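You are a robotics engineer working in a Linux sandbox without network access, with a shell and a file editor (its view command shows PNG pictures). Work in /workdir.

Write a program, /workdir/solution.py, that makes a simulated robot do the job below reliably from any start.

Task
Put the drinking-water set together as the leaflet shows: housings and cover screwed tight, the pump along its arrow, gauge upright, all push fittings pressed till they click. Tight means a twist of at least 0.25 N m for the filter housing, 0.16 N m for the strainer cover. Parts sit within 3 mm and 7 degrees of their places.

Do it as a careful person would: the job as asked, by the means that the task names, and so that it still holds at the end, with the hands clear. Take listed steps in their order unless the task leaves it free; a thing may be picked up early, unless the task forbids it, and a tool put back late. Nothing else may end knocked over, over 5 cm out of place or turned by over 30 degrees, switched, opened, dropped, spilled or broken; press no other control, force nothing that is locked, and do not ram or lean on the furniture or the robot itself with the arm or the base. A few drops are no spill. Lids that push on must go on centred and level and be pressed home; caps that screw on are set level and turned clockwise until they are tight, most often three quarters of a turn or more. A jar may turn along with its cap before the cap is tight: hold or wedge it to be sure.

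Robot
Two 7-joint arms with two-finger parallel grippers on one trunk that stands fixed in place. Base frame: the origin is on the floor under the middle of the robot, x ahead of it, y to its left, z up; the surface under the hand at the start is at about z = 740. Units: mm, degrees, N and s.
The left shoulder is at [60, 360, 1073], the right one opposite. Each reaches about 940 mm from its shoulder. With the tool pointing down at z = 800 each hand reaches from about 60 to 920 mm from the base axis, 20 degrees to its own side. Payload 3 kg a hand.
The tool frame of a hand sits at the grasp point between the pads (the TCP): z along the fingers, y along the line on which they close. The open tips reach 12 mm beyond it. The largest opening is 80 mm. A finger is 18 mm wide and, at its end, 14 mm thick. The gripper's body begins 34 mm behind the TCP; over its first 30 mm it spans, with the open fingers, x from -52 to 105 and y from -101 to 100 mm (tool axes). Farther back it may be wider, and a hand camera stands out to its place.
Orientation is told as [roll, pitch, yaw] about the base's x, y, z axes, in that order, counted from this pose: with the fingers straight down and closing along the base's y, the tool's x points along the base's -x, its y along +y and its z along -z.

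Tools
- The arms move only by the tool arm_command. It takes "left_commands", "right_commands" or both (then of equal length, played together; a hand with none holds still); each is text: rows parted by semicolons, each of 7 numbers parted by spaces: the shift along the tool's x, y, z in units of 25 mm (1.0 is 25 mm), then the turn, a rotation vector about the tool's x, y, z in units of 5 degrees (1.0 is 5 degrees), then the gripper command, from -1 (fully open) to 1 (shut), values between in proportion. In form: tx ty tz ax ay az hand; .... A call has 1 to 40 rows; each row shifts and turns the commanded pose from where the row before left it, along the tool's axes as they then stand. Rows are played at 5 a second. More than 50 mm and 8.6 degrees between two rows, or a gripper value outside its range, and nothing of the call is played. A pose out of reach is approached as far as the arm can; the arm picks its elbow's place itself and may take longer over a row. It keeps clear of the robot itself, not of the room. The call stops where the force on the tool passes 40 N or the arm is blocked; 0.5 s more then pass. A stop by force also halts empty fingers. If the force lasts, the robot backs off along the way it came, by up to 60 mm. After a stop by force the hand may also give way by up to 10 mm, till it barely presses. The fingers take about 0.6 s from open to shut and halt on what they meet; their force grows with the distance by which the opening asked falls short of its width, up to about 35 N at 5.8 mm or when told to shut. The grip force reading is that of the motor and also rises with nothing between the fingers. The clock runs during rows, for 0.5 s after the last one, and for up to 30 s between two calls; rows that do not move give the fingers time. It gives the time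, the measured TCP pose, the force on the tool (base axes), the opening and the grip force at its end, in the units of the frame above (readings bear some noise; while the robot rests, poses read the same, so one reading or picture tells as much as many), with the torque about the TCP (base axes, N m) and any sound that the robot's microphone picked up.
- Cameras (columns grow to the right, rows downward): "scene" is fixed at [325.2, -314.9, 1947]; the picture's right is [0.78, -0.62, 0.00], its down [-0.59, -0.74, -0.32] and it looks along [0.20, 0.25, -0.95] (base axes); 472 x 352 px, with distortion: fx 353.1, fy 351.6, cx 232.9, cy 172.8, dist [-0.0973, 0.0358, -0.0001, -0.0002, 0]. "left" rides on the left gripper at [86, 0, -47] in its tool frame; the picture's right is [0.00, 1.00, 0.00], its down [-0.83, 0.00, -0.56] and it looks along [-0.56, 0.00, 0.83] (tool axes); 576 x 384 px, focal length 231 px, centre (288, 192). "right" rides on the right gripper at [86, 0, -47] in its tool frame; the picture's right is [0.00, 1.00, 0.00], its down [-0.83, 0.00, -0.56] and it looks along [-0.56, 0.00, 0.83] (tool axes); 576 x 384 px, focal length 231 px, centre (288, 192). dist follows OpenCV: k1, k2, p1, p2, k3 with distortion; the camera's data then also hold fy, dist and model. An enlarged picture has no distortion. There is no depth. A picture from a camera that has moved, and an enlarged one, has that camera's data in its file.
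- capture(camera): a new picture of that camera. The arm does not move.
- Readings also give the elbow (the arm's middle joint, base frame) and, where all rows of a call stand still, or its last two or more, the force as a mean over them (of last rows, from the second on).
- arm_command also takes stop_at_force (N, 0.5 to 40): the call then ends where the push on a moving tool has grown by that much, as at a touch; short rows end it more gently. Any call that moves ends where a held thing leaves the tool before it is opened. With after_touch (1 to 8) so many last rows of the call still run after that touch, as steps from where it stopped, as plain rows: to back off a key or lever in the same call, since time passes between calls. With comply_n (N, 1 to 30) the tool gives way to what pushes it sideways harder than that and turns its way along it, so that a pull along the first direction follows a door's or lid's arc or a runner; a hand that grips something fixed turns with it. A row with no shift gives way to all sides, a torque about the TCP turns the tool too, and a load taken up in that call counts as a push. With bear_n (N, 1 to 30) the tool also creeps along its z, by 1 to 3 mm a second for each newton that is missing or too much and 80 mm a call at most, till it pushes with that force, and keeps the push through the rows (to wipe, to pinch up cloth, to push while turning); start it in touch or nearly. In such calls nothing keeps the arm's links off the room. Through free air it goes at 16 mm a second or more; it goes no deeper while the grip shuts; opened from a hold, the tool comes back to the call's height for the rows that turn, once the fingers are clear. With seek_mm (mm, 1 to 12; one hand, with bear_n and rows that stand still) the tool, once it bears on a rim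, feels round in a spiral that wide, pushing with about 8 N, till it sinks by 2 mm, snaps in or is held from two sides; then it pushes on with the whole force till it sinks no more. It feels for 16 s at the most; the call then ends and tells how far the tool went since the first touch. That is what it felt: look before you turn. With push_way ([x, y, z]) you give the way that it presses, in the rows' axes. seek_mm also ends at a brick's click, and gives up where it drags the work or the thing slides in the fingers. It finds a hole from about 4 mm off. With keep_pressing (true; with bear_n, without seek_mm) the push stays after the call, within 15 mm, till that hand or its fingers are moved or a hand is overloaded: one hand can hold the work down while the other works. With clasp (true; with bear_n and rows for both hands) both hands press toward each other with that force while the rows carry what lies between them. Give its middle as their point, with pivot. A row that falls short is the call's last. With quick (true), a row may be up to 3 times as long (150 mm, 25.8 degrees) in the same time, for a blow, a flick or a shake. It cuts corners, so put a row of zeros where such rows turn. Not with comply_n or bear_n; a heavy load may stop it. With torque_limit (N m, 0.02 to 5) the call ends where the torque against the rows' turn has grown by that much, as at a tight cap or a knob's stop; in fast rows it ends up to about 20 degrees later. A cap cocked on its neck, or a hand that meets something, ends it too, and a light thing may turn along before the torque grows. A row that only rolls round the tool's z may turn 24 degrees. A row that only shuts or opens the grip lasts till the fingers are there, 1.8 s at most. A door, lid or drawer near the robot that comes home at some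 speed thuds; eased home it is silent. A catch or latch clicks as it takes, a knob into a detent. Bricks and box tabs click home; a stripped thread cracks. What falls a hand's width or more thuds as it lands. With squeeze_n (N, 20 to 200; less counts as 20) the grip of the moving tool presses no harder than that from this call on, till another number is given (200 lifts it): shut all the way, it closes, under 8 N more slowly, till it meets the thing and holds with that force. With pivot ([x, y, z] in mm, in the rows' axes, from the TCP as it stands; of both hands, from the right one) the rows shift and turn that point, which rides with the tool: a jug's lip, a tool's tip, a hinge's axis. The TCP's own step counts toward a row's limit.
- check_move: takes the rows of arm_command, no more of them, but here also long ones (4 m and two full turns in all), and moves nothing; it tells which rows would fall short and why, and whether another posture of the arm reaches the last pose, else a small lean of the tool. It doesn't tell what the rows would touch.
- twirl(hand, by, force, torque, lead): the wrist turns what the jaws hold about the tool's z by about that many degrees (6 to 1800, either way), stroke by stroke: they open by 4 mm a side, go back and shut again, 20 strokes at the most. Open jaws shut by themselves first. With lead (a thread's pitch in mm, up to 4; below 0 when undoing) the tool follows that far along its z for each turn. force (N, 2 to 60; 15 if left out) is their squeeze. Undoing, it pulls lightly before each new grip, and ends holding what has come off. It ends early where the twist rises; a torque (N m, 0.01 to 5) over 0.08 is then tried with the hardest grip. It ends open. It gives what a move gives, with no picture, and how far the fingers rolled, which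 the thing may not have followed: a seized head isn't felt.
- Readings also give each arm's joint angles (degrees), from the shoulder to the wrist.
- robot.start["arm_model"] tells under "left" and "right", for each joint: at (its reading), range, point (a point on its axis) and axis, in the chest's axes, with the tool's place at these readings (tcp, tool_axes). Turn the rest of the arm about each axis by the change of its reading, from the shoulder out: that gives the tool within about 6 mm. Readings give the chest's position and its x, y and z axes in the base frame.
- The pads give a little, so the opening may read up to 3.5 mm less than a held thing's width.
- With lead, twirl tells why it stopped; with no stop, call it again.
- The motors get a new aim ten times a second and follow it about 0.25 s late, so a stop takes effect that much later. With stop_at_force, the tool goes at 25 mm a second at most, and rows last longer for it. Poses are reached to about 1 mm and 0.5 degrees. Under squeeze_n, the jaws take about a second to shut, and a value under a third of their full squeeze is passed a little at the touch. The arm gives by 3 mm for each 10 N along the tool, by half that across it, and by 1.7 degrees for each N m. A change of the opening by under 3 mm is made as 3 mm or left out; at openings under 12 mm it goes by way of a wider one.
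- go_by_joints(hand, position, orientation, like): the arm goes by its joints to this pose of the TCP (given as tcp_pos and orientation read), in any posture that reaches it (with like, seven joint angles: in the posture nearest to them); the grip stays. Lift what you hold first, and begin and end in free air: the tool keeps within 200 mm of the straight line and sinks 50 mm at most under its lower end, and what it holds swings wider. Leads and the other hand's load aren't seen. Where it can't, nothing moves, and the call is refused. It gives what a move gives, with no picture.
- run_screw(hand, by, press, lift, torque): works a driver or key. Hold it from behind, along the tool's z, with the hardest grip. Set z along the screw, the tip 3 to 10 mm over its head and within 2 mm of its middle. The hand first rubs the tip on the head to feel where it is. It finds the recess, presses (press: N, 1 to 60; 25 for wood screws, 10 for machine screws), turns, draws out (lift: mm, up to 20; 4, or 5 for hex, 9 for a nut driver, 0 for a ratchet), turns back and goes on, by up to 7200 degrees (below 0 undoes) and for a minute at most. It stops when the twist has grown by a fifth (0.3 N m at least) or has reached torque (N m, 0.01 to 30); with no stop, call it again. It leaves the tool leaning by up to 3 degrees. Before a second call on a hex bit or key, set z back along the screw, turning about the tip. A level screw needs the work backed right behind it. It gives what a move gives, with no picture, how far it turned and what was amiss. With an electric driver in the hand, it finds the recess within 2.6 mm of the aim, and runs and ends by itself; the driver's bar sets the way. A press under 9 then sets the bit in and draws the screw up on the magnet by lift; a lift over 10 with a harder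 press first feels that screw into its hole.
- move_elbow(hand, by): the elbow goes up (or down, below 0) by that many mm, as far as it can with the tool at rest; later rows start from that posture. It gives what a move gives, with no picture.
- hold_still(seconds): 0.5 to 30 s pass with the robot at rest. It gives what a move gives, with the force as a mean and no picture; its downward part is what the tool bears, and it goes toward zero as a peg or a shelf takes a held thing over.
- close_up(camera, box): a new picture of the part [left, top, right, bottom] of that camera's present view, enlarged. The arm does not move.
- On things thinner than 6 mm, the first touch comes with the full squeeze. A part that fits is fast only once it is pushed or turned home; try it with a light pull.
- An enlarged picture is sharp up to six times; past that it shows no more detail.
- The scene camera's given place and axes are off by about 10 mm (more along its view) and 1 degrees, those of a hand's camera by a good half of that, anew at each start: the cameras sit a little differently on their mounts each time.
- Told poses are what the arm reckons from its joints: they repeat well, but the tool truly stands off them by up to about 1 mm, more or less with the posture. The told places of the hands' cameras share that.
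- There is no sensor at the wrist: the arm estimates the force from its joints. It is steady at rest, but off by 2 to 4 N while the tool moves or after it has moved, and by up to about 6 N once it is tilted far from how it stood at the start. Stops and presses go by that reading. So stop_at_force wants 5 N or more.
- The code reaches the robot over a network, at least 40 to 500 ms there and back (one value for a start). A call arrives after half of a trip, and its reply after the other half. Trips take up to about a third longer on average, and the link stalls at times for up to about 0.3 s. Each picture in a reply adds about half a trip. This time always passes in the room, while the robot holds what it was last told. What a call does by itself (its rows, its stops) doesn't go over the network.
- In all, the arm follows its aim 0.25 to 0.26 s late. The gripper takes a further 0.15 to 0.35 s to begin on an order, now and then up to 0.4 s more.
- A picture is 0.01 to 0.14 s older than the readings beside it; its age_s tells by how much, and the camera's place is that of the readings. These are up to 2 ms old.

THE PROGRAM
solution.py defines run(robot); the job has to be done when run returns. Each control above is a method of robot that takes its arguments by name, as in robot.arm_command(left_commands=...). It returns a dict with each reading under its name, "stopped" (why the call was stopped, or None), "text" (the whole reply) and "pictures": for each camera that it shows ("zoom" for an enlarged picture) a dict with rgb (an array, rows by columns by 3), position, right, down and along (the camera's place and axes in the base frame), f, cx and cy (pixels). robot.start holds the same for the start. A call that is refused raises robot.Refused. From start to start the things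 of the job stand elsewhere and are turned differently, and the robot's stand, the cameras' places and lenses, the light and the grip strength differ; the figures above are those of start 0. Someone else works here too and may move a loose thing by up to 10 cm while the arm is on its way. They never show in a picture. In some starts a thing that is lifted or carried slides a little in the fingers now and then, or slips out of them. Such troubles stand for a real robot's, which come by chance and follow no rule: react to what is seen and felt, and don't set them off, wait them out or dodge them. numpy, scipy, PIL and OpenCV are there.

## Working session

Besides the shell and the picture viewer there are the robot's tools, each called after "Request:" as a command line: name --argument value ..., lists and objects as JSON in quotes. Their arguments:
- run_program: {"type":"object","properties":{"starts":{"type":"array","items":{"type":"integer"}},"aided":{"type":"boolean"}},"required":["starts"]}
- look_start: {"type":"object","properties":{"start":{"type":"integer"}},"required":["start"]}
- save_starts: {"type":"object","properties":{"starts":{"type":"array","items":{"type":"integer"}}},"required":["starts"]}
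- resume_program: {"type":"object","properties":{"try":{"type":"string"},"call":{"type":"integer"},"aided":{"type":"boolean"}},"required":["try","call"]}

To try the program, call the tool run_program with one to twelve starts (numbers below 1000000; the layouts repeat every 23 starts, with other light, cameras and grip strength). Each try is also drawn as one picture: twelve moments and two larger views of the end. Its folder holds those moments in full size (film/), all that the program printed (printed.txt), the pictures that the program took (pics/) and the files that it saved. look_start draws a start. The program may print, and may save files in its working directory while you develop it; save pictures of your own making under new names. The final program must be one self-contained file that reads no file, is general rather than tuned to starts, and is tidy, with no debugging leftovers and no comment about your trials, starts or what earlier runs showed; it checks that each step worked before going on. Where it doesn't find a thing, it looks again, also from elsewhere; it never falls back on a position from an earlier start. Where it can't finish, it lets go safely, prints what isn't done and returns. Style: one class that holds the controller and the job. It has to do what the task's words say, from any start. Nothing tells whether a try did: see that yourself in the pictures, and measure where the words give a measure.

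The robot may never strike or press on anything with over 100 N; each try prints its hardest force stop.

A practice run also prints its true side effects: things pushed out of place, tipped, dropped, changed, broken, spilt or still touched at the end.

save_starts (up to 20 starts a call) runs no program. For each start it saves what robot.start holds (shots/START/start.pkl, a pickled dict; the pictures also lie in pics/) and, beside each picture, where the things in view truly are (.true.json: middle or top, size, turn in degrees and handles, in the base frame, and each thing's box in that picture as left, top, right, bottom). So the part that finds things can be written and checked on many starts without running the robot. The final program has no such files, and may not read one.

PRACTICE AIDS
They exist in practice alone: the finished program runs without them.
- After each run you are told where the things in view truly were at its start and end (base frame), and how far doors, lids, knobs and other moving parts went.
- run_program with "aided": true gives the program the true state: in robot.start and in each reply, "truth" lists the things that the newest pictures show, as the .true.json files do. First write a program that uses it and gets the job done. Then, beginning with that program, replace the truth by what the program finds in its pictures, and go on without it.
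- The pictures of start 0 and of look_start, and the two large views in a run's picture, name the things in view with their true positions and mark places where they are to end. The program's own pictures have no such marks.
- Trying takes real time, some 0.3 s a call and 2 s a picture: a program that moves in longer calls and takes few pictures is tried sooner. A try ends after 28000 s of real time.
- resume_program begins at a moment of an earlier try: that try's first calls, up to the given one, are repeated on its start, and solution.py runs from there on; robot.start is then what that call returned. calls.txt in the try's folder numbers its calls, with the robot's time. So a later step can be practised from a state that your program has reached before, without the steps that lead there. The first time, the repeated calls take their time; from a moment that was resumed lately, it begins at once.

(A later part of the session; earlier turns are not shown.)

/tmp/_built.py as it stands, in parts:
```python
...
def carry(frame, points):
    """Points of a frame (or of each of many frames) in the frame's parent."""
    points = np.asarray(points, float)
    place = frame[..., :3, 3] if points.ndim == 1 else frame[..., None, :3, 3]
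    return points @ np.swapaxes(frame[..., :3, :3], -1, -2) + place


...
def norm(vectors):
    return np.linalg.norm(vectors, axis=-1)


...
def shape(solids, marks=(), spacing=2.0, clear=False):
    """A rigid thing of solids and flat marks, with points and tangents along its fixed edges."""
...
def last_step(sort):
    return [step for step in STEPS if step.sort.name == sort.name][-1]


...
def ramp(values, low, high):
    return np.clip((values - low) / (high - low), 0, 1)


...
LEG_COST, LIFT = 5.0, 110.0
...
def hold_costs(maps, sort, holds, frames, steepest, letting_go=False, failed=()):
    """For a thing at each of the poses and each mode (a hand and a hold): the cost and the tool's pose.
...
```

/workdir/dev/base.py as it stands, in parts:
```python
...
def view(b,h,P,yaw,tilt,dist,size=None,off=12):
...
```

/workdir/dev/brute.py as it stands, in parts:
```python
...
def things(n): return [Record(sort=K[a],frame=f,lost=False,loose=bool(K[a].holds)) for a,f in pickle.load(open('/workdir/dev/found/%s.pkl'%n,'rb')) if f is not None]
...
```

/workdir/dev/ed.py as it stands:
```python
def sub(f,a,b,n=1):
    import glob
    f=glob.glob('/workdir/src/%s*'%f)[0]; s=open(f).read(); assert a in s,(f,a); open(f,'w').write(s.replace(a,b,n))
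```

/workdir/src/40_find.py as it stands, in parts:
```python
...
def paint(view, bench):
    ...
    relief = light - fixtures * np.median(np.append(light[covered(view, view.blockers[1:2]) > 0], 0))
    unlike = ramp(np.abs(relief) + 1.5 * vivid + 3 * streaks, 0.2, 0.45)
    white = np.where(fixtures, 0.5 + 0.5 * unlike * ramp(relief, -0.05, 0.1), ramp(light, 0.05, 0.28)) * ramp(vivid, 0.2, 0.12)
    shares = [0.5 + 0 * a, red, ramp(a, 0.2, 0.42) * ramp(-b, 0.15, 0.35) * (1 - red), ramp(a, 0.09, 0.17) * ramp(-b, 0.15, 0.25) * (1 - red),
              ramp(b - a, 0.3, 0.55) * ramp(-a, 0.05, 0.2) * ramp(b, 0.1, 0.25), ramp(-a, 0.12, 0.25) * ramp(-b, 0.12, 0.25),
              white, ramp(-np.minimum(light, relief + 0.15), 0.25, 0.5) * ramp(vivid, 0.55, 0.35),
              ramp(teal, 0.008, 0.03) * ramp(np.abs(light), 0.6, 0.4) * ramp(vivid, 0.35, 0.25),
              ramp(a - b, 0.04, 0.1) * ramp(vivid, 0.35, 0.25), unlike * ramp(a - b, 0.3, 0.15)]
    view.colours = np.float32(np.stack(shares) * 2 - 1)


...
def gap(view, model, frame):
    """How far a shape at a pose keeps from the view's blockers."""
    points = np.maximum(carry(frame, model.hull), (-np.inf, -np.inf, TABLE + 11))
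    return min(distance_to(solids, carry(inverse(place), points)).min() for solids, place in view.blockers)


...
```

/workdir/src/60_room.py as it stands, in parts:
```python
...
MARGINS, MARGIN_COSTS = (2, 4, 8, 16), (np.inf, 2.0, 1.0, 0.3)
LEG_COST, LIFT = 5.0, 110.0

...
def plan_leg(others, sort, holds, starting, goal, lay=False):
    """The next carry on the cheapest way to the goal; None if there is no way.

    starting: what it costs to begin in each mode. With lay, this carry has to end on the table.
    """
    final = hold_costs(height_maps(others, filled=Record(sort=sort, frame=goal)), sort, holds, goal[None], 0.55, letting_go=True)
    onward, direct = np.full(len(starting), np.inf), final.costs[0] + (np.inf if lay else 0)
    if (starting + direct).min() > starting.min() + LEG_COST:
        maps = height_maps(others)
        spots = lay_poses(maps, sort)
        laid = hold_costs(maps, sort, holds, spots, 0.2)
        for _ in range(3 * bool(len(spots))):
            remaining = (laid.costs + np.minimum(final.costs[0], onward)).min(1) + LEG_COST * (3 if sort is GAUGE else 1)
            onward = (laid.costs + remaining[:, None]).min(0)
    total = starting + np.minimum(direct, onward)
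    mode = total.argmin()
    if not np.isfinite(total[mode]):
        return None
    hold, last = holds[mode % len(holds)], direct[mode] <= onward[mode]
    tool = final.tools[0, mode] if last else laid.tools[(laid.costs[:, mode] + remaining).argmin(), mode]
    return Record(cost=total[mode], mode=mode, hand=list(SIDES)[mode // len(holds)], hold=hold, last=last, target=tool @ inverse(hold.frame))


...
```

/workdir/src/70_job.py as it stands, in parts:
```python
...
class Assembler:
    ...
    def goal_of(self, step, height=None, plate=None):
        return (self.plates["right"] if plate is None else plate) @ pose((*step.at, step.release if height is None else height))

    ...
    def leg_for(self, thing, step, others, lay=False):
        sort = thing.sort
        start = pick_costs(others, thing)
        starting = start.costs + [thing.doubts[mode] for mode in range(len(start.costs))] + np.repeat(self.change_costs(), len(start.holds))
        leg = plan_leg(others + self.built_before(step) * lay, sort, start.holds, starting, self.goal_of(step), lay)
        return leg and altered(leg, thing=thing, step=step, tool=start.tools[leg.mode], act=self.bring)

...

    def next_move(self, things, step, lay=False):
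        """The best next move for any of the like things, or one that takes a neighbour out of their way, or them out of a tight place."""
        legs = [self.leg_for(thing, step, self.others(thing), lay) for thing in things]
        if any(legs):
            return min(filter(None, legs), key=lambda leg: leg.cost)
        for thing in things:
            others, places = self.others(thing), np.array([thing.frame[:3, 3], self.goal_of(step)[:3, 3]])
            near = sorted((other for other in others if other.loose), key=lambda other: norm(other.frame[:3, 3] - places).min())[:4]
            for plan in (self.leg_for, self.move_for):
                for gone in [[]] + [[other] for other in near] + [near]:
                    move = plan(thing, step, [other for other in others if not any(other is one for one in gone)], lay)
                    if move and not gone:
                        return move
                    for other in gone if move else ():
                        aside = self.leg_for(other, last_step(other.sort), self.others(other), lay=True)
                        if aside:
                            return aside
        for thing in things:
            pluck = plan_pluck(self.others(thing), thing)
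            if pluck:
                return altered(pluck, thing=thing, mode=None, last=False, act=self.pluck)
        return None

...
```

```bash
cd /workdir && sed -n 1,50p runs/078_start137/trace.txt | grep -v "fit pic" | cut -c1-200; sed -n 285,450p runs/078_start137/trace.txt | grep "> bring\|match\|> mount" | cut -c1-230
```

```text
> survey t=0 c=0 
  calibrate 7 (np.float64(0.5467449003087934), array([ 2.5,  2. ,  0.6, -0. ,  0.1,  0.3,  0.4,  4.1, -7.6,  0. ,  0.1, -0.4]), array([0.1, 0.1, 0.2, 0. , 0.1, 0. , 0.1, 0.3, 0.2, 0. , 0. , 0. ]))
  calibrate 7 (np.float64(0.540618185413897), array([ 2.5,  1.7,  0.4, -0. ,  0.1,  0.5,  2.3,  3.7,  4.8,  0.3,  0.3,  0.5]), array([0.1, 0.1, 0.2, 0. , 0.1, 0. , 0.1, 0.3, 0.2, 0. , 0. , 0. ]))
  match board 0.94 0.82 True [ 632.1 -488.7  741.5] ax[ -0.   0. 100.] yaw180
  match seal ring 0.69 0.73 True [569.5 282.4 747.1] ax[  0.   0. 100.] yaw4
  match seal ring 0.71 0.69 True [658.4 268.3 747.3] ax[  0.   0. 100.] yaw-4
  match seal ring 0.67 0.64 True [747.4 254.2 747.3] ax[ -0.   0. 100.] yaw4
  match rack 0.40 0.66 True [656.5 268.9 740.5] ax[ -0.  -0. 100.] yaw171
  match pump 0.47 0.52 True [ 834.5 -392.1  740.5] ax[ -1.   0. 100.] yaw127
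  match black cartridge 0.84 0.76 True [657.3 352.8 740.1] ax[ -0.  -0. 100.] yaw11
  match orange cartridge 0.46 0.81 True [ 536.1 -104.1  740. ] ax[ -0.  -0. 100.] yaw-8
  match link pipe 0.52 0.54 True [ 637.  -308.5  748.9] ax[-98. -21.  -0.] yaw51
  match link pipe 0.50 0.48 True [ 872.1 -216.5  748.9] ax[-90. -44.  -0.] yaw33
  match blue hose tail 0.58 0.49 True [ 394.8 -395.   749.8] ax[ 92. -40.   0.] yaw-24
  match green hose tail 0.65 0.50 True [ 505.5 -473.3  749. ] ax[-59.  81.   0.] yaw123
  match gauge 0.38 0.53 True [ 667.9 -671.7  742. ] ax[ -0.   0. 100.] yaw143
  match white cartridge 0.59 0.76 True [591.9  69.3 740.6] ax[ -0.   0. 100.] yaw16
  match strainer mesh 0.83 0.65 True [581.8 -24.8 740.2] ax[ -0.   0. 100.] yaw0
  match filter housing 0.87 0.34 True [1004.4 -482.1  767.5] ax[-97. -24.   0.] yaw-165
  match filter housing 0.84 0.38 True [870.7 215.5 767.9] ax[100.   6.   0.] yaw2
  match filter housing 0.82 0.35 True [ 774.  -548.7  767.5] ax[ -2. 100.   0.] yaw65
  match strainer cover 0.90 0.35 True [904.3 -67.1 760.2] ax[-99. -15.  -0.] yaw-0
< survey {'left': (array([2.3, 3.7, 4.8]), array([0.3, 0.3, 0.5]), '[ 720.4 -150.3  763.4] ax[  0.   0. 100.] yaw0'), 'right': (array([ 0.4,  4.1, -7.6]), array([ 0. ,  0.1, -0.4]), '[ 720.4 -150.1  7
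    base plate [ 720.4 -150.1  763.6] ax[  0.   0. 100.] yaw-0
    leaflet [ 957.7 -185.7  740.2] ax[50. -2. 86.] yaw-3
    board [ 632.1 -488.7  741.5] ax[ -0.   0. 100.] yaw180
    seal ring [569.5 282.4 747.1] ax[  0.   0. 100.] yaw4
    seal ring [658.4 268.3 747.3] ax[  0.   0. 100.] yaw-4
    seal ring [747.4 254.2 747.3] ax[ -0.   0. 100.] yaw4
    rack [656.5 268.9 740.5] ax[ -0.  -0. 100.] yaw171
    pump [ 834.5 -392.1  740.5] ax[ -1.   0. 100.] yaw127
    black cartridge [657.3 352.8 740.1] ax[ -0.  -0. 100.] yaw11
    orange cartridge [ 536.1 -104.1  740. ] ax[ -0.  -0. 100.] yaw-8
    link pipe [ 637.  -308.5  748.9] ax[-98. -21.  -0.] yaw51
    link pipe [ 872.1 -216.5  748.9] ax[-90. -44.  -0.] yaw33
    blue hose tail [ 394.8 -395.   749.8] ax[ 92. -40.   0.] yaw-24
    green hose tail [ 505.5 -473.3  749. ] ax[-59.  81.   0.] yaw123
    gauge [ 667.9 -671.7  742. ] ax[ -0.   0. 100.] yaw143
    white cartridge [591.9  69.3 740.6] ax[ -0.   0. 100.] yaw16
    strainer mesh [581.8 -24.8 740.2] ax[ -0.   0. 100.] yaw0
    filter housing [1004.4 -482.1  767.5] ax[-97. -24.   0.] yaw-165
    filter housing [870.7 215.5 767.9] ax[100.   6.   0.] yaw2
    filter housing [ 774.  -548.7  767.5] ax[ -2. 100.   0.] yaw65
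    strainer cover [904.3 -67.1 760.2] ax[-99. -15.  -0.] yaw-0
> bring t=50 c=32 link pipe right 0>0 mode 44 cost 13.4 last False from [ 872.1 -216.5  748.9] ax[-90. -44.  -0.] yaw33 to [420.5 200.  748. ] ax[100.   0.   0.] yaw0
    . arm_command {'squeeze_n': 200} c=43 t=96.8 tcp [ 844.6 -229.5  754.6] F [ 0.7  0.  -1.5] w 9.0 heard None rolled None STOP None
  < take True [ 871.6 -216.2  749. ] ax[-90. -45.  -0.] yaw26 w 9.0
        match strainer cover 0.46 0.31 True [888.9 205.7 740.3] ax[  0.   0. 100.] yaw-5
        match strainer cover 0.46 0.40 True [884.8 241.8 774.3] ax[   7. -100.    3.] yaw-129
        match strainer cover 0.57 0.34 True [870.4 204.5 760.8] ax[95.  6. 29.] yaw-130
        match strainer cover 0.51 0.28 True [916.  244.8 767.8] ax[  5. -99. -15.] yaw174
  > bring t=909 c=495 link pipe right 0>0 mode 42 cost 9.0 last False from [ 637.  -308.5  748.9] ax[-98. -21.  -0.] yaw51 to [400.2  76.9 748. ] ax[ 50. -87.   0.] yaw-60
  > bring t=973 c=521 pump right 1>0 mode 55 cost 6.9 last False from [ 834.5 -392.1  740.5] ax[ -1.   0. 100.] yaw127 to [550.  90. 740.] ax[  0.   0. 100.] yaw90
  > bring t=1030 c=544 strainer mesh right 0>0 mode 21 cost 5.5 last False from [581.8 -24.8 740.2] ax[ -0.   0. 100.] yaw0 to [580.  20. 740.] ax[  0.   0. 100.] yaw90
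  > bring t=1076 c=565 strainer mesh right 0>0 mode 21 cost 5.5 last False from [580.  20. 740.] ax[  0.   0. 100.] yaw90 to [580.  20. 740.] ax[  0.   0. 100.] yaw90
  > bring t=1123 c=589 strainer mesh right 0>0 mode 21 cost 5.5 last False from [580.  20. 740.] ax[  0.   0. 100.] yaw90 to [580.  20. 740.] ax[  0.   0. 100.] yaw90
    match strainer mesh 0.90 0.66 True [579.6  19.3 740. ] ax[ -0.   0. 100.] yaw59
  > bring t=1167 c=609 strainer mesh right 0>0 mode 21 cost 5.5 last False from [579.6  19.3 740. ] ax[ -0.   0. 100.] yaw59 to [580.  20. 740.] ax[  0.   0. 100.] yaw90
    match strainer mesh 0.56 0.34 True [574.1  -5.  751.4] ax[80. 60. -0.] yaw-144
  > bring t=1215 c=627 strainer mesh right 40h>40h mode 40 cost 11.4 last False from [574.1  -5.  751.4] ax[80. 60. -0.] yaw-144 to [448.5 -55.3 751.4] ax[-50. -87.   0.] yaw-119
  > bring t=1244 c=631 strainer mesh right 2>2 mode 41 cost 11.0 last False from [573.   -6.3 751.5] ax[90. 43. -0.] yaw-153 to [528.5 -25.3 751.4] ax[-50. -87.   0.] yaw-120
  > bring t=1305 c=655 strainer mesh right 0>0 mode 30 cost 7.4 last False from [528.5 -25.3 751.4] ax[-50. -87.   0.] yaw-120 to [450.   27.  751.4] ax[  -0. -100.    0.] yaw-90
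  > bring t=1356 c=680 pump right 0>0 mode 55 cost 6.5 last False from [550.  90. 740.] ax[  0.   0. 100.] yaw90 to [550.  80. 740.] ax[  0.   0. 100.] yaw90
  > bring t=1405 c=705 pump right 0>0 mode 55 cost 6.5 last False from [550.  80. 740.] ax[  0.   0. 100.] yaw90 to [550.  80. 740.] ax[  0.   0. 100.] yaw90
  > bring t=1451 c=726 pump right 0>0 mode 55 cost 6.5 last False from [550.  80. 740.] ax[  0.   0. 100.] yaw90 to [550.  80. 740.] ax[  0.   0. 100.] yaw90
  > bring t=1498 c=749 pump right 0>0 mode 55 cost 6.5 last False from [550.  80. 740.] ax[  0.   0. 100.] yaw90 to [550.  80. 740.] ax[  0.   0. 100.] yaw90
```

```bash
cd /workdir && cat dev/ed.py; cat dev/drops.py | head -40; python3 dev/drops.py 2>&1 | tail -70 | cut -c1-170
```

```text
def sub(f,a,b,n=1):
    import glob
    f=glob.glob('/workdir/src/%s*'%f)[0]; s=open(f).read(); assert a in s,(f,a); open(f,'w').write(s.replace(a,b,n))
import glob,re
for f in sorted(glob.glob('/workdir/runs/*/trace.txt'))+sorted(glob.glob('/workdir/runs/03[5-9]*/printed.txt')):
    L=open(f).read().split('\n'); last=''; lt=''
    for i,l in enumerate(L):
        s=l.strip()
        if s.startswith('> bring'): last=s
        if 'squeeze_n' in s: lt=re.search(r't=([\d.]+)',s).group(1)
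        if ('STOP' in s and ('left the' in s or 'held thing' in s)) or 'has slipped out' in s:
            m=re.match(r'> bring t=\d+ c=\d+ (.*?) mode.*last (\w+) from (\[.*?\]).* to (\[.*?\])',last)
            found=[x.strip() for x in L[i:i+60] if x.strip().startswith('< seek')]
            t=re.search(r't=([\d.]+) tcp (\[.*?\])',s)
            print(f.split('/')[-2],m.groups() if m else last[:50], 'dt %.1f'%(float(t.group(1))-float(lt)) if t else '', t.group(2) if t else s, found[0][7:60] if found else '')
054_start34 ('link pipe right 50h>40l', 'True', '[ 479.8 -208.4  749. ]', '[624.7 -43.3 804.6]') dt 6.6 [ 545.1 -215.5  877.1] False [ 541.7 -176.7  748.9] ax[ 11. -99.  
054_start36 ('filter housing left 34h>55l', 'True', '[659.9 301.5 767.5]', '[712.2  37.6 778.3]') dt 2.7 [676.3 219.3 901.6] False [671.6 283.9 770.5] ax[ 22. -97.  -0.] 
055_start39 ('seal ring left 15h>15h', 'True', '[655.5 355.2 747.4]', '[ 712.8 -137.8  778.9]')  raise RuntimeError(f"the {thing.sort.name} has slipped out") 
055_start39 ('seal ring left 15h>15h', 'True', '[655.5 355.2 747.4]', '[ 712.8 -137.8  778.9]')  RuntimeError: the seal ring has slipped out 
063_start41 ('white cartridge left 0>0', 'True', '[719.5 432.1 740.6]', '[712.1  38.6 784.4]') dt 4.2 [734.4 124.8 888.9] False [841.7 158.8 757. ] ax[ 13. -99.   0.] yaw
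063_start44 ('white cartridge left 0>0', 'True', '[468.   44.1 740.2]', '[712.8  36.5 784.5]') dt 3.4 [467.2  44.3 890.6] False [459.5  35.7 757.2] ax[-62. -78.   0.] yaw
070_start47 ('seal ring left 0>0', 'True', '[737.  315.5 748.2]', '[712.  -11.9 778.9]') dt 6.5 [712.1 -11.7 817.5] True [712.1 -12.  807.7] ax[  8. -32.  94.] yaw-75
070_start47 ('filter housing right 9lr>9lr', 'False', '[ 788.  -174.9  767.5]', '[364.5 -13.7 767.5]') dt 6.1 [412.4 -36.9 930.2] False [275.5 -14.5 767.6] ax[ 92. -40.  
070_start47 ('strainer cover left 48h>42l', 'True', '[562.9 178.3 761. ]', '[625.   37.2 773.1]') dt 2.7 [581.2 216.  872.6] False [677.2 227.  760.2] ax[-94.  33.  -0.] 
070_start47 ('strainer cover left 48h>42l', 'True', '[677.2 227.  760.2]', '[625.   37.2 773.1]') dt 3.1 [636.1 239.8 914.8] False [514.7 278.4 760.1] ax[-95.  30.  -0.] 
070_start67 ('green hose tail right 50h>40l', 'True', '[398.2 -60.4 749. ]', '[ 711.8 -202.1  773.7]') dt 3.6 [410.4 -39.5 952.5] False [443.7  44.3 749.6] ax[44. 90. -0.
070_start68 ('seal ring right 0>0', 'True', '[550. 170. 740.]', '[ 762.4 -150.1  779.1]') dt 4.5 [ 752.8 -122.6  849.7] True [ 752.2 -119.9  835.3] ax[  1.  -0. 100.] yaw
071_start64 ('gauge right 0>0', 'True', '[ 521.7 -223.5  740.7]', '[ 624.6 -190.3  774.1]') dt 2.6 [ 520.7 -223.2  850.9] False [ 518.9 -222.6  741. ] ax[  0.  -0. 100.] 
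072_start68 ('seal ring right 0>0', 'True', '[550. 170. 740.]', '[ 762.4 -150.1  779.2]') dt 1.3 [550.9 170.3 768.7] False [551.3 171.4 740. ] ax[ -0.  -0. 100.] yaw-16
073_start0 ('seal ring right 31h>30h', 'True', '[620.2  84.  764.4]', '[ 712.1 -138.   779.7]') dt 2.5 [619.5  84.9 841.7] False [623.3  88.6 770.8] ax[-23.   5.  97.] ya
073_start0 ('seal ring right 5>15h', 'True', '[623.3  88.6 770.8]', '[ 712.1 -138.   779.7]') dt 2.4 [619.5  88.2 852.9] False [624.3  92.9 770.7] ax[-22.   7.  97.] yaw-
073_start0 ('seal ring right 7hr>15h', 'True', '[624.3  92.9 770.7]', '[ 712.1 -138.   779.7]') dt 2.3 [619.5  92.1 835.2] False [625.   91.9 770.6] ax[-21.   9.  97.] ya
073_start0 ('seal ring right 5>15h', 'True', '[625.   91.9 770.6]', '[ 712.1 -138.   779.7]') dt 2.7 [621.2  91.5 857.3] False [623.6  92.  770.6] ax[-22.   4.  97.] yaw-
073_start0 ('seal ring right 7hr>15h', 'True', '[623.6  92.  770.6]', '[ 712.1 -138.   779.7]') dt 2.4 [619.   90.1 839.3] False [619.1  90.5 764.4] ax[  0.   1. 100.] ya
073_start0 ('seal ring right 1>0', 'True', '[619.1  90.5 764.4]', '[ 712.1 -138.   779.7]') dt 2.4 [618.9  90.  838. ] False [619.5  94.2 764.4] ax[  1.   1. 100.] yaw-69
073_start0 ('seal ring right 1>0', 'True', '[619.5  94.2 764.4]', '[ 712.1 -138.   779.7]') dt 2.5 [619.3  94.2 838. ] False [623.2  90.7 770.8] ax[-22.   7.  97.] yaw-17
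073_start0 ('seal ring right 13h>0', 'True', '[623.2  90.7 770.8]', '[ 712.1 -138.   779.7]') dt 2.2 [619.3  91.6 839.4] False [618.6  89.  764.4] ax[  2.  -0. 100.] yaw-
073_start0 ('seal ring right 1>0', 'True', '[618.6  89.  764.4]', '[ 712.1 -138.   779.7]') dt 2.4 [617.7  89.  852.1] False [623.8  92.3 770.6] ax[-21.   7.  97.] yaw-0
073_start0 ('seal ring right 7hr>15h', 'True', '[623.8  92.3 770.6]', '[ 712.1 -138.   779.7]') dt 2.4 [619.2  91.1 840.6] False [617.8  91.4 764.8] ax[ -1.   2. 100.] ya
073_start0 ('seal ring right 2>0', 'True', '[617.8  91.4 764.8]', '[ 712.1 -138.   779.7]') dt 2.4 [617.7  91.1 838.7] False [619.   90.7 764.5] ax[  2.   0. 100.] yaw-67
073_start1 ('seal ring right 8h>30h', 'True', '[687.3  57.6 775.6]', '[712.6 -13.3 780.3]') dt 0.0 [683.4  58.8 784.5] 
073_start2 ('seal ring right 14h>15h', 'True', '[ 660.4 -142.4  764.3]', '[711.7 -49.8 779.6]')  the seal ring has slipped out False [ 657.7 -163.6  764.3] ax[  1.   2. 1
073_start5 ('seal ring left 1>0', 'True', '[630.5 181.7 763.5]', '[712.5 137.7 779. ]') dt 2.7 [630.1 181.6 842.9] False [627.9 181.9 763.6] ax[  1.  -2. 100.] yaw70
073_start5 ('seal ring left 14h>15h', 'True', '[627.9 181.9 763.6]', '[712.5 137.7 779. ]') dt 2.7 [627.5 182.3 847.1] False [626.4 185.3 763.4] ax[ -1.  -1. 100.] yaw-98
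073_start5 ('seal ring left 1>0', 'True', '[626.4 185.3 763.4]', '[712.5 137.7 779. ]') dt 2.8 [626.7 185.7 838.9] False [627.5 187.3 763.3] ax[  0.  -0. 100.] yaw-103
073_start5 ('seal ring left 0>0', 'True', '[627.5 187.3 763.3]', '[712.5 137.7 779. ]') dt 2.4 [626.8 187.  843.5] False [627.1 185.2 763.4] ax[  1.  -1. 100.] yaw-155
073_start5 ('seal ring left 1>0', 'True', '[627.1 185.2 763.4]', '[712.5 137.7 779. ]') dt 2.6 [626.1 185.3 842.8] False [627.1 183.7 763.6] ax[ -0.  -1. 100.] yaw68
073_start5 ('seal ring left 14h>15h', 'True', '[627.1 183.7 763.6]', '[712.5 137.7 779. ]') dt 2.8 [626.5 183.4 853. ] False [624.7 185.1 763.4] ax[  0.  -1. 100.] yaw33
073_start5 ('seal ring left 1>0', 'True', '[624.7 185.1 763.4]', '[712.5 137.7 779. ]') dt 2.5 [624.4 185.4 851.2] False [630.5 187.9 763.3] ax[ -0.  -1. 100.] yaw-162
073_start5 ('seal ring left 0>0', 'True', '[630.5 187.9 763.3]', '[712.5 137.7 779. ]') dt 2.9 [629.3 188.4 842.7] False [624.8 190.5 763.4] ax[ -1.  -0. 100.] yaw174
073_start5 ('seal ring left 0>0', 'True', '[624.8 190.5 763.4]', '[712.5 137.7 779. ]') dt 2.5 [624.6 190.9 850.7] False [625.6 188.4 763.4] ax[ -1.  -0. 100.] yaw-67
073_start5 ('seal ring left 0>0', 'True', '[625.6 188.4 763.4]', '[712.5 137.7 779. ]') dt 2.5 [624.7 188.4 851.4] False [625.3 186.1 763.3] ax[ -0.  -0. 100.] yaw-150
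073_start5 ('seal ring left 0>0', 'True', '[625.3 186.1 763.3]', '[712.5 137.7 779. ]') dt 2.8 [624.5 186.9 851.1] False [626.6 185.  763.5] ax[  1.  -1. 100.] yaw126
073_start5 ('seal ring left 14h>15h', 'True', '[626.6 185.  763.5]', '[712.5 137.7 779. ]') dt 2.8 [626.7 185.1 846.5] False [628.2 185.3 763.4] ax[  0.  -1. 100.] yaw100
073_start5 ('seal ring left 1>0', 'True', '[628.2 185.3 763.4]', '[712.5 137.7 779. ]') dt 2.8 [627.9 184.6 851.2] False [623.9 184.5 763.6] ax[ -0.  -2. 100.] yaw25
073_start5 ('seal ring left 14h>15h', 'True', '[623.9 184.5 763.6]', '[712.5 137.7 779. ]') dt 2.6 [623.9 184.3 854. ] False [623.1 182.7 763.8] ax[ -1.  -2. 100.] yaw178
074_start12 ('white cartridge left 0>0', 'True', '[594.3 206.  740.2]', '[711.7  37.7 784.8]') dt 3.5 [616.9 177.6 870.9] False [601. 202. 740.] ax[  0.   0. 100.] yaw-15
074_start12 ('strainer cover left 48h>42l', 'True', '[539.2  43.3 761.5]', '[624.7  86.8 774.1]') dt 2.6 [497.1  42.3 895.7] False [527.6  34.4 761.2] ax[-100.   -4.    0
074_start12 ('blue hose tail left 42h>48l', 'True', '[428.1 387.3 749. ]', '[711.7 101.7 773.8]') dt 4.5 [464.7 393.6 879.1] False [470.9 454.9 749.7] ax[ 40. -92.   0.] 
074_start7 ('filter housing right 29lr>65h', 'True', '[ 935.  -345.5  767.5]', '[711.8 -50.3 778.1]') dt 3.7 [ 897.5 -273.   963.2] False [1073.6 -313.6  769.1] ax[-39.  
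075_start91 ('strainer mesh right 0>0', 'True', '[581.9 -24.3 740. ]', '[676.2 -13.  778.5]') dt 3.3 [581.6 -25.3 842.5] False [604.6 -85.4 751.7] ax[-79. -61.   0.] yaw-
076_start102 ('strainer cover left 48h>42l', 'True', '[596.  344.2 760. ]', '[624.7 -13.  773.2]') dt 5.1 [598.4  94.3 860.2] False [580.1  39.8 762.4] ax[-95. -31.   0.]
076_start102 ('pump right 48h>48h', 'False', '[ 939.2 -471.   740.1]', '[460. -80. 740.]') dt 2.8 [ 906.5 -473.8  889.8] False [ 922.3 -465.4  740.2] ax[ -0.   1. 100.] y
076_start105 ('filter housing right 0>0', 'False', '[ 819.6 -386.   767.5]', '[ 480.  -202.5  767.5]') dt 3.2 [ 826.3 -333.8  904.8] False [ 821.8 -436.3  767.7] ax[10. 9
076_start106 ('seal ring left 15h>15h', 'True', '[501.4 312.7 746.4]', '[711.3 -50.7 779.9]')  the seal ring has slipped out False [497.8 311.1 746.6] ax[ -0.   0. 100.] 
076_start106 ('white cartridge left 15h>15h', 'True', '[872.8 301.2 740.1]', '[711.4  37.4 784.7]') dt 2.5 [871.5 299.4 889.9] False [872.4 299.3 740.1] ax[ -0.   0. 100.
076_start106 ('strainer mesh left 0>0', 'True', '[683.6 192.1 740. ]', '[624.5  86.5 778.9]') dt 2.8 [683.4 192.  841.8] False [597.6 155.1 751.4] ax[-87. -49.  -0.] yaw2
076_start107 ('filter housing left 40hr>51l', 'False', '[829.1 -57.3 767.6]', '[500.  80. 740.]') dt 3.3 [840.7  25.4 852.3] False [850.8 -66.8 768.5] ax[-19.  98.   0.] 
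076_start107 ('seal ring left 0>0', 'True', '[597.9 455.7 746.4]', '[761.4  50.3 778.9]')  the seal ring has slipped out False [626.4 440.  746.3] ax[  6. -21.  98.] yaw1
076_start109 ('strainer cover left 25l>65h', 'True', '[712.2 354.5 760.7]', '[626.1 -12.  771.6]') dt 5.0 [741.6 349.5 899.8] False [884.2 476.8 760.3] ax[ 42. -91.   0.]
076_start111 ('seal ring right 15h>15h', 'True', '[666.5 183.5 746.3]', '[ 712.4 -161.7  778.6]')  the seal ring has slipped out False [665.3 181.  747.2] ax[ -0.   0. 10
076_start111 ('strainer mesh right 15h>15h', 'True', '[735.4  77.3 740. ]', '[ 625.4 -112.6  777.8]') dt 2.8 [734.8  75.7 862.3] False [769.3  45.4 752.3] ax[-66.  75.   
076_start111 ('gauge right 18h>18h', 'True', '[ 834.2 -596.1  741.1]', '[ 625.1 -389.7  773.1]') dt 7.9 [ 667.7 -418.3  869.6] False [ 702.4 -392.1  767.2] ax[-65.  54.  
077_start100 ('blue hose tail left 50h>40l', 'True', '[419.6  68.2 749. ]', '[761.8   2.6 772.8]') dt 5.3 [680.9  20.4 880.3] False [729.6 -45.3 771.8] ax[-24.  97.   0.]
078_start119 ('filter housing left 48h>42l', 'True', '[905.9 298.2 770.5]', '[712.3  38.8 779. ]') dt 2.9 [837.8 246.7 881.5] False [922.2 291.6 768.1] ax[-82. -58.   0.]
078_start133 ('filter housing left 46hr>44l', 'True', '[800.1 -33.2 767.9]', '[711.8 -50.1 778.3]') dt 3.8 [804.4  57.1 892.9] False [799.5 -33.3 767.8] ax[  1. 100.  -0.
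078_start137 ('strainer cover right 25h>25h', 'False', '[904.3 -67.1 760.2]', '[382.  60. 760.]') dt 8.5 [422.6  60.1 879.5] False [891.4 182.  787.3] ax[-6. 98. 17.] yaw
078_start137 ('seal ring left 30h>30h', 'True', '[658.4 268.3 747.3]', '[ 762.5 -150.1  779.6]') dt 0.9 [657.6 267.6 763.8] False [439.8 341.  740. ] ax[ -0.  -0. 100.] y
078_start137 ('strainer mesh right 0>0', 'False', '[580.  20. 740.]', '[580.  20. 740.]') dt 4.5 [579.6  19.7 806.4] False [579.6  19.3 740. ] ax[ -0.   0. 100.] yaw59
078_start137 ('strainer mesh right 0>0', 'False', '[579.6  19.3 740. ]', '[580.  20. 740.]') dt 5.3 [580.8  19.6 786.7] False [574.1  -5.  751.4] ax[80. 60. -0.] yaw-144
Traceback (most recent call last):
  File "/workdir/dev/drops.py", line 7, in <module>
    if 'squeeze_n' in s: lt=re.search(r't=([\d.]+)',s).group(1)
                            ^^^^^^^^^^^^^^^^^^^^^^^^^^^^^^^^
AttributeError: 'NoneType' object has no attribute 'group'
```

```bash
cd /workdir && cat src/30_fit.py src/50_arm.py
```

```text
# ---------------------------------------------------------------- fitting shapes to edges

TONES = np.array([[0.30, 0.59, 0.11], [0.9, -0.75, -0.15], [-0.3, -0.6, 0.9]], np.float32)


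def make_view(picture, mount):
    """A picture with its camera's pose, corrected by the mount's error."""
    axes = np.array([picture["right"], picture["down"], picture["along"]]).T
    told = pose(picture["position"], Rotation.from_matrix(axes).as_matrix())
    rgb = np.asarray(picture["rgb"], np.float32)
    return Record(told=told, camera=told @ mount, f=picture["f"], centre=np.array([picture["cx"], picture["cy"]]) - 0.5,
                  rgb=rgb, tones=cv2.GaussianBlur(rgb @ TONES.T, (0, 0), 0.7), blockers=[])


def pixels(view, points, camera=None):
    camera = view.camera if camera is None else camera
    local = (points - camera[:3, 3]) @ camera[:3, :3]
    return view.centre + view.f * local[..., :2] / np.maximum(local[..., 2:], 1)


def on_level(view, spots, height):
    """Where the rays through pixels meet a level."""
    spots = (np.asarray(spots, float) - view.centre) / view.f
    rays = np.concatenate([spots, np.ones_like(spots[..., :1])], -1) @ view.camera[:3, :3].T
    eye = view.camera[:3, 3]
    return eye + rays * (height - eye[2]) / np.minimum(rays[..., 2:], -1e-3)


def in_picture(view, spots, border=3):
    return np.all((spots > border) & (spots < np.array(view.rgb.shape[1::-1]) - 1 - border), -1)


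def blocked(view, points):
    """Which points lie behind one of the view's blockers (solids and their pose)."""
    result = np.zeros(len(points), bool)
    for solids, frame in view.blockers:
        back = inverse(frame)
        result |= hidden(solids, carry(back, points), carry(back, view.camera[:3, 3]))
    return result


def seen_edges(view, model, frame):
    """The visible edge points of a shape at a pose, with their pixels and normals in the picture."""
    eye = carry(inverse(frame), view.camera[:3, 3])
    points, tangents = outline(model, eye)
    spots = pixels(view, carry(frame, points))
    along = pixels(view, carry(frame, points + 0.1 * tangents)) - spots
    scale = view.f / norm(points - eye)
    keep = in_picture(view, spots) & (norm(along) > 0.03 * scale)
    if not model.clear:
        keep[keep] = ~hidden(model.solids, points[keep], eye)
    keep[keep] = ~blocked(view, carry(frame, points[keep]))
    return Record(points=points[keep], spots=spots[keep], normals=unit(along[keep])[:, ::-1] * (1, -1),
                  scale=view.f / norm(model.middle - eye), keep=keep)


def find_steps(view, edges, span, contrast):
    """For each edge point the offsets (mm) and weights of the clearest colour steps along its normal."""
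    stride = max(0.5, span * edges.scale / 40)
    offsets = np.arange(-span * edges.scale - 3 * stride - 2, span * edges.scale + 3 * stride + 2, stride)
    line = edges.spots[:, None] + offsets[:, None] * edges.normals[:, None]
    profile = 0
    for side in (-2, -1, 0, 1, 2):
        grid = (line + side * max(0.7, stride) * edges.normals[:, None, ::-1] * (1, -1)).astype(np.float32)
        profile = profile + cv2.remap(view.tones, grid, None, cv2.INTER_LINEAR, borderMode=cv2.BORDER_REPLICATE) / 5
    gap = max(1, int(round(1 / stride)))
    slope = norm(profile[:, 2 * gap:] - profile[:, :-2 * gap])
    before, here, after = slope[:, :-2], slope[:, 1:-1], slope[:, 2:]
    peaks = np.where((here > before) & (here >= after), here, 0)
    fine = 0.5 * (before - after) / np.minimum(before - 2 * here + after, -1e-6)
    places = (offsets[gap + 1:-gap - 1] + stride * np.clip(fine, -1, 1)) / edges.scale
    best = np.argsort(-peaks, 1)[:, :5]
    strength = np.take_along_axis(peaks, best, 1) / np.clip(profile[..., :1].mean(1) / 100, 0.45, 1)
    return np.take_along_axis(places, best, 1), strength ** 2 / (strength ** 2 + contrast ** 2)


def agreement(places, weights, offsets, width):
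    return weights * np.exp(-0.5 * ((places - offsets[..., None]) / width) ** 2)


def fit_edges(views, model, arrange, spread, spans=(6, 3, 1.5), contrast=12.0, guesses=300, start=None):
    """Finds the parameters at which a shape's edges lie on colour steps in all views.

    arrange(parameters, view) gives the shape's pose and the camera's; the parameters are expected
    within their spread of zero. Returns them, their uncertainty and the share of edges that agree.
    """
    spread = np.asarray(spread, float)
    values, random = np.zeros(len(spread)) if start is None else start, np.random.default_rng(0)
    result = Record(values=values, doubt=np.diag(spread ** 2), score=0.0, count=0)
    for stage, span in enumerate(spans):
        rates, places, weights, floor = [], [], [], []
        for view in views:
            frame, camera = arrange(values, view)
            edges = seen_edges(altered(view, camera=camera), model, frame)
            if len(edges.points) < 4:
                continue
            columns = []
            for step in np.diag(spread):
                frame, camera = arrange(values + 1e-3 * step, view)
                moved = pixels(view, carry(frame, edges.points), camera) - edges.spots
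                columns.append((moved * edges.normals).sum(1) / edges.scale * 1e3)
            found = find_steps(view, edges, span, contrast)
            rates.append(np.array(columns).T)
            places.append(found[0])
            weights.append(found[1])
            floor.append(np.full(len(edges.points), 0.5 / edges.scale))
        if not rates:
            return result
        rates, places, weights, floor = (np.concatenate(x) for x in (rates, places, weights, floor))
        so_far, change = values / spread, np.zeros(len(spread))
        if stage == 0 and guesses:
            trials = random.normal(size=(guesses, len(spread))) * random.uniform(0, 1.3, (guesses, 1))
            some = slice(None, None, max(1, len(rates) // 400))
            marks = agreement(places[some], weights[some], trials @ rates[some].T, span / 5).max(2).mean(1)
            change = trials[np.argmax(marks - 0.004 * (trials ** 2).sum(1))]
        for width in np.geomspace(span / 4, span / 8, 8):
            width = np.hypot(width, floor)
            likely = agreement(places, weights, rates @ change, width[:, None])
            share = likely / (likely.sum(1, keepdims=True) + 0.25)
            trust = 0.15 / width ** 2
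            matrix = rates.T @ (rates * (trust * share.sum(1))[:, None]) + np.eye(len(spread))
            change = np.linalg.solve(matrix, rates.T @ (trust * (share * places).sum(1)) - so_far)
        values = values + change * spread
        score = agreement(places, weights, rates @ change, np.hypot(0.3, floor)[:, None]).max(1).mean()
        result = Record(values=values, doubt=np.linalg.inv(matrix) * np.outer(spread, spread), score=score, count=len(rates))
    return result


def fit_pose(views, model, frame, spread, axes=None, pivot=None, **options):
    """Fits a shape's pose near a guess; spread is for shifts and turns along the axes, about the pivot."""
    spread = np.maximum(np.asarray(spread, float), 1e-3)
    about = pose(carry(frame, model.middle) if pivot is None else pivot, np.eye(3) if axes is None else axes)
    local = inverse(about) @ frame
    result = fit_edges(views, model, lambda values, view: (about @ nudge(values) @ local, view.camera), spread, **options)
    result.frame = about @ nudge(result.values) @ local
    return result


# ---------------------------------------------------------------- the arms

SIDES = {"left": -1, "right": 1}
SHOULDERS = {"left": np.array([60.0, 360.0, 1073.0]), "right": np.array([60.0, -360.0, 1073.0])}
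UPPER_ARM, FOREARM = np.array([82.5, 0, 316]), np.array([-82.5, 0, 384])
WRIST_OFFSET, HAND_LENGTH, STRETCH = 88.0, 207.0, 717.5
LIMITS = np.array([[-164, -99, -164, 33, -164, -33, -209], [164, 99, 164, 174, 164, 179, 119]], float)
EASY_JOINTS, EASY_RANGE = np.array([0, 15, 0, 105, 0, 65, -45]), np.array([110, 90, 60, 100, 100, 90, 190])


def shoulder_distance(spots):
    """How far spots of the table are from under the nearer shoulder."""
    return np.min([norm(spots - shoulder[:2]) for shoulder in SHOULDERS.values()], 0)


def about(axis, angles):
    """Rotation matrices about y (axis 1) or z (axis 2)."""
    radians = np.radians(angles)
    result = np.zeros(np.shape(angles) + (3, 3))
    a, b = (axis + 1) % 3, (axis + 2) % 3
    result[..., axis, axis] = 1
    result[..., a, a] = result[..., b, b] = np.cos(radians)
    result[..., b, a], result[..., a, b] = np.sin(radians), -np.sin(radians)
    return result


def arm_at(hand, joints):
    """The elbow, the wrist and the tool's pose at given joint readings."""
    q = np.moveaxis(joints * np.where(np.arange(7) % 2, 1, SIDES[hand]), -1, 0)
    upper = about(2, q[0]) @ about(1, q[1]) @ about(2, q[2])
    lower = upper @ about(1, q[3])
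    last = lower @ about(2, q[4]) @ about(1, q[5])
    elbow = SHOULDERS[hand] + upper @ UPPER_ARM
    wrist = elbow + lower @ FOREARM
    return Record(elbow=elbow, wrist=wrist, tool=pose(wrist + last @ (-WRIST_OFFSET, 0, HAND_LENGTH), last @ about(2, q[6])))


def reach_left(tools):
    """For each hand and tool pose, how much farther the arm could stretch."""
    shoulders = np.array([carry(inverse(tools), shoulder) for shoulder in SHOULDERS.values()])
    return STRETCH - np.hypot(norm(shoulders[..., :2]) - WRIST_OFFSET, shoulders[..., 2] + HAND_LENGTH)


def posture(hand, tools, like=None):
    """For each tool pose the easiest joint readings, or those nearest to others, and their strain (inf: out of reach)."""
    tools = np.reshape(tools, (-1, 1, 4, 4))
    seventh = np.arange(LIMITS[0, 6] + 8, LIMITS[1, 6] - 5, 5.0)
    last = tools[..., :3, :3] @ about(2, -SIDES[hand] * seventh)
    back = SHOULDERS[hand] - tools[..., :3, 3] + last @ (-WRIST_OFFSET, 0, HAND_LENGTH)
    x, y, z = np.moveaxis((back[..., None] * last).sum(-2), -1, 0)
    cosine = (norm(back) ** 2 - norm(UPPER_ARM) ** 2 - norm(FOREARM) ** 2) / (2 * norm(UPPER_ARM) * norm(FOREARM))
    fourth = np.degrees(np.arccos(np.clip(cosine, -1, 1))) + angle_between(UPPER_ARM, FOREARM)
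    u, _, w = np.moveaxis(-FOREARM - about(1, -fourth) @ UPPER_ARM, -1, 0)
    swing = np.degrees(np.arcsin(np.clip(-y / u, -1, 1)))
    options = []
    for fifth in (swing, wrap(180 - swing)):
        sixth = wrap(np.degrees(np.arctan2(u * np.cos(np.radians(fifth)), w) - np.arctan2(x, z)) - 70) + 70
        upper = last @ about(1, -sixth) @ about(2, -fifth) @ about(1, -fourth)
        first, third = heading(upper[..., 2]), heading(upper[..., 2, :] * (-1, 1, 1))
        flip = np.abs(first) + np.abs(third) > 180
        second = np.degrees(np.arccos(np.clip(upper[..., 2, 2], -1, 1))) * (1 - 2 * flip)
        joints = np.stack([SIDES[hand] * wrap(first + 180 * flip), second, SIDES[hand] * wrap(third + 180 * flip), fourth,
                           SIDES[hand] * fifth, sixth, seventh + 0 * x], -1)
        room = np.minimum(joints - LIMITS[0], LIMITS[1] - joints)
        elbow_rise = upper[..., 2, :] @ UPPER_ARM + 0.45 * back[..., 2]
        strain = (((joints - EASY_JOINTS) / EASY_RANGE) ** 2 + 3 * ramp(room, 25, 0) ** 2).sum(-1) + 3 * ramp(elbow_rise, 150, 0) ** 2
        possible = (np.abs(y) < np.abs(u)) & (room.min(-1) > 2) & (elbow_rise > 0)
        options.append((joints, np.where(possible, strain, np.inf)))
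    joints, strain = (np.concatenate(part, 1) for part in zip(*options))
    choice = strain if like is None else 0.2 * strain + (((joints - np.reshape(like, (-1, 1, 7))) / 40) ** 2).sum(-1)
    best = np.arange(len(tools)), choice.argmin(1)
    return Record(joints=joints[best], strain=strain[best])


def rows_through(poses, stride, swing=8.0):
    """The shifts and turns of command rows that lead straight from each pose to the next."""
    rows = []
    for start, end in zip(poses, poses[1:]):
        shift, twist = end[:3, 3] - start[:3, 3], turn_of(start[:3, :3].T @ end[:3, :3])
        count = int(max(1, np.ceil(norm(shift) / stride), np.ceil(norm(twist) / swing)))
        for i in range(count):
            axes = start[:3, :3] @ turn(twist * i / count)
            rows.append([*(axes.T @ shift / count / 25), *(twist / count / 5)])
    return rows


def rows_text(rows):
    return "; ".join(" ".join(f"{value:.4f}" for value in row) for row in rows)


def straight_pieces(places):
    """The ends of the fewest like pieces of a way, none of which bulges or sags much."""
    for count in (1, 2, 3, 4, 6):
        ends = np.linspace(0, len(places) - 1, count + 1).astype(int)
        pieces = [places[a:b + 1] for a, b in zip(ends, ends[1:])]
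        if all(norm(piece - np.linspace(piece[0], piece[-1], len(piece))).max() < 160 and piece[:, 2].min() > piece[[0, -1], 2].min() - 35
               for piece in pieces):
            break
    return ends[1:]


CAMERA_TILT, FOCAL, PICTURE = 34.2, 231.0, np.array([576, 384])
CAMERA = pose((86, 0, -47), turn(-CAMERA_TILT * Y) @ turn(90 * Z))


def looking(point, bearing, slant, distance, above=10.0):
    """The tool pose whose camera sees a point from a bearing and a slant, so many degrees above its middle."""
    axes = turn(bearing * Z) @ turn((CAMERA_TILT - above - slant) * Y) @ DOWN
    eye = np.asarray(point, float) + turn(bearing * Z) @ turn(-slant * Y) @ (distance * Z)
    return pose(eye - axes @ CAMERA[:3, 3], axes)
```

```bash
cd /workdir && cp -r src dev/src_078 && python3 - <<'E'
import sys; sys.path.insert(0,'dev')
from ed import sub
sub('60','''        laid = hold_costs(maps, sort, holds, spots, 0.2)
''','''        laid = hold_costs(maps, sort, holds, spots, 0.2)
        laid.costs += EDGE_COST * ramp(carry(spots, sort.shape.middle)[:, :1], 500, 380)
''')
sub('60','LEG_COST, LIFT = 5.0, 110.0','LEG_COST, EDGE_COST, LIFT = 5.0, 1.5, 110.0')
sub('30','blockers=[])','blockers=[], known=[])')
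sub('40','''    """How far a shape at a pose keeps from the view's blockers."""''','''    """How far a shape at a pose keeps from the view's blockers and known things."""''')
sub('40','for solids, place in view.blockers)','for solids, place in view.blockers + view.known)')
sub('40','''    for view in views:
        view.free &= ''','''    for view in views:
        view.known.append((solids, frame))
        view.free &= ''')
sub('40','''    view.colours = np.float32(np.stack(shares) * 2 - 1)
''','''    view.colours, view.known = np.float32(np.stack(shares) * 2 - 1), []
''')
sub('70','''        for thing in things:
            others, places = self.others(thing), np.array([thing.frame[:3, 3], self.goal_of(step)[:3, 3]])
            near = sorted((other for other in others if other.loose), key=lambda other: norm(other.frame[:3, 3] - places).min())[:4]
            for plan in (self.leg_for, self.move_for):
                for gone in [[]] + [[other] for other in near] + [near]:
                    move = plan(thing, step, [other for other in others if not any(other is one for one in gone)], lay)
                    if move and not gone:
                        return move
                    for other in gone if move else ():
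                        aside = self.leg_for(other, last_step(other.sort), self.others(other), lay=True)
                        if aside:
                            return aside
''','''        for thing in things:
            for plan in (self.leg_for, self.move_for):
                asides = (self.leg_for(other, last_step(other.sort), self.others(other), True) for other in self.in_the_way(plan, thing, step, lay))
                move = plan(thing, step, self.others(thing), lay) or next(filter(None, asides), None)
                if move:
                    return move
''')
sub('70','''    def next_move(self''','''    def in_the_way(self, plan, thing, step, lay):
        """The loose neighbours without which a move could be planned: single ones or, if none is enough, all together."""
        def is_free_without(gone):
            return plan(thing, step, [other for other in self.others(thing) if not any(other is one for one in gone)], lay)

        places = np.array([thing.frame[:3, 3], self.goal_of(step)[:3, 3]])
        near = sorted((other for other in self.others(thing) if other.loose), key=lambda other: norm(other.frame[:3, 3] - places).min())[:4]
        return ([other for other in near if is_free_without([other])] or near) if is_free_without(near) else []

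    def next_move(self''')
E
cat dev/sim.py | head -60; cat dev/mc.py | head -70
```

```text
import sys; sys.path.insert(0,'/workdir/dev')
from lib import *
K={k.name:k for k in [BASE,LEAFLET]+SEARCH_ORDER}
def desc(t): return '%d%s%s'%(round(angle_between(t[:3,2],-Z)),'' if abs(t[2,0])<.05 else 'h' if t[2,0]>0 else 'l','r' if abs(t[2,1])>.1 else '')
def nm(s): return s.name[:2]+s.name.split()[-1][:2]
class S(Assembler):
    out=''
    def bring(s,l):
        sk=angle_between((l.tool@inverse(l.hold.frame))[:3,2],l.thing.frame[:3,2]); s.out+=' skew%.0f'%sk if sk>2 else ''; s.hand=l.hand; l.thing.frame=l.target
        if l.cost>4.5 or not l.last: s.out+=' %s:%s%s>%s(%.0f)%s'%(nm(l.thing.sort),l.hand[0].upper(),desc(l.tool),desc(l.target@l.hold.frame),l.cost,'.'*int(l.last))
        return l.last
    def shove(s,p):
        s.out+=' PUSH %s %s%s o%d %s(%.0f)'%(nm(p.thing.sort),p.hand[0].upper(),desc(p.tool),p.opening,(p.target-p.thing.frame)[:2,3].round(),p.cost); p.thing.frame=p.target
    def fasten(s,*a): return True
    def seek(s,t): raise RuntimeError("lost")
for n in sys.argv[1:]:
    t0=time.time(); s=S(Record(start={})); F=pickle.load(open('/workdir/dev/found/%s.pkl'%n,'rb'))
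    for name,f in F: s.note(K[name],f)
    s.plates={h:dict(F)['base plate'] for h in SIDES}; s.floor=TABLE; s.clear_the_back(); s.out+=' ||'
    for st in STEPS:
        try: s.mount(st)
        except RuntimeError:
            th=[x for x in s.things if x.sort is st.sort and x.loose][0]; s.out+=' FAIL %s%s'%(nm(th.sort),th.frame is not None and th.frame[:2,3].round()); th.loose=False; th.frame=s.goal_of(st,st.seat)
    print(n,'%.0fs'%(time.time()-t0),s.out,flush=True)
"""mc.py mode seed0 seed1 : random drops (d) or moves (m) of the next part, planned offline from saved states"""
import sys,os; os.environ['OMP_NUM_THREADS']=os.environ['OPENBLAS_NUM_THREADS']='1'
sys.path.insert(0,'/workdir/dev')
args=sys.argv[1:]; sys.argv=sys.argv[:1]
from sim import *
FS=sorted(glob.glob('/workdir/dev/states/*.pkl'))
def case(mode,seed):
    r=np.random.default_rng(seed)
    while True:
        f=FS[r.integers(len(FS))]; st=pickle.load(open(f,'rb'))
        s=S(Record(start={})); s.mounts,s.plates,s.bench,s.floor,s.hand=st['mounts'],st['plates'],st['bench'],TABLE,st['hand']
        for name,fr,lost,loose in st['things']:
            s.note(K[name],fr); s.things[-1].lost,s.things[-1].loose=lost,loose
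        n=sum(1 for t in s.things if not t.loose)-4
        if not 0<n<len(STEPS) or os.environ.get("ONLY","") not in STEPS[n].sort.name: continue
        step=STEPS[n]; ths=[t for t in s.things if t.sort is step.sort and t.loose and not t.lost]
        if not ths: continue
        th=ths[r.integers(len(ths))]
        for t in ths:
            if t is not th: t.loose=False
        maps=height_maps(s.others(th)); mid=carry(th.frame,th.sort.shape.middle)
        for _ in range(30):
            if mode=='d':
                a=r.uniform(0,1)*(r.uniform()<.6); p=(mid*(1-a)+a*s.goal_of(step)[:3,3])[:2]+r.normal(0,50,2)
                rests=[x for x in th.sort.rests if abs(x[2,2])<.9] or th.sort.rests
                if r.uniform()<.2: rests=th.sort.rests
                fr=resting(th.sort.shape,turn(r.uniform(0,360)*Z)@rests[r.integers(len(rests))]@turn(r.uniform(0,360)*Z*(th.sort is GAUGE)),p,TABLE)
            else:
                a=r.uniform(0,6.28); p=mid[:2]+r.uniform(30,100)*np.array([np.cos(a),np.sin(a)])
                fr=resting(th.sort.shape,turn(r.uniform(-25,25)*Z)@th.frame[:3,:3],p,TABLE)
            pts=carry(fr,np.vstack([outline(th.sort.shape,1e4*ax)[0] for ax in (X,Y)]))
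            if headroom(maps[:1] if mode=='d' else maps[2:3],pts+2*Z)[0]>0 and shoulder_distance(p)<(900 if mode=='d' else 960):
                th.frame=fr; th.sort=FALLEN_GAUGE if th.sort is GAUGE and fr[2,2]<.95 else th.sort; return s,th,step,os.path.basename(f)
if __name__=='__main__':
    seeds=range(int(args[1]),int(args[2])) if args[1]!='=' else map(int,args[2:])
    for seed in seeds:
        s,th,step,f=case(args[0],seed); t0=time.time(); m=carry(th.frame,th.sort.shape.middle); ax=th.frame[:3,2]
        try: s.mount(step); ok='ok'
        except RuntimeError: ok='FAIL'
        print(seed,ok,nm(th.sort),m[:2].round(),'rel',(m-s.plates['right'][:3,3])[:2].round(),'r%.0f'%shoulder_distance(m[:2]),'ax',(ax*100).round(),'%.0fs'%(time.time()-t0),s.out,flush=True)
```

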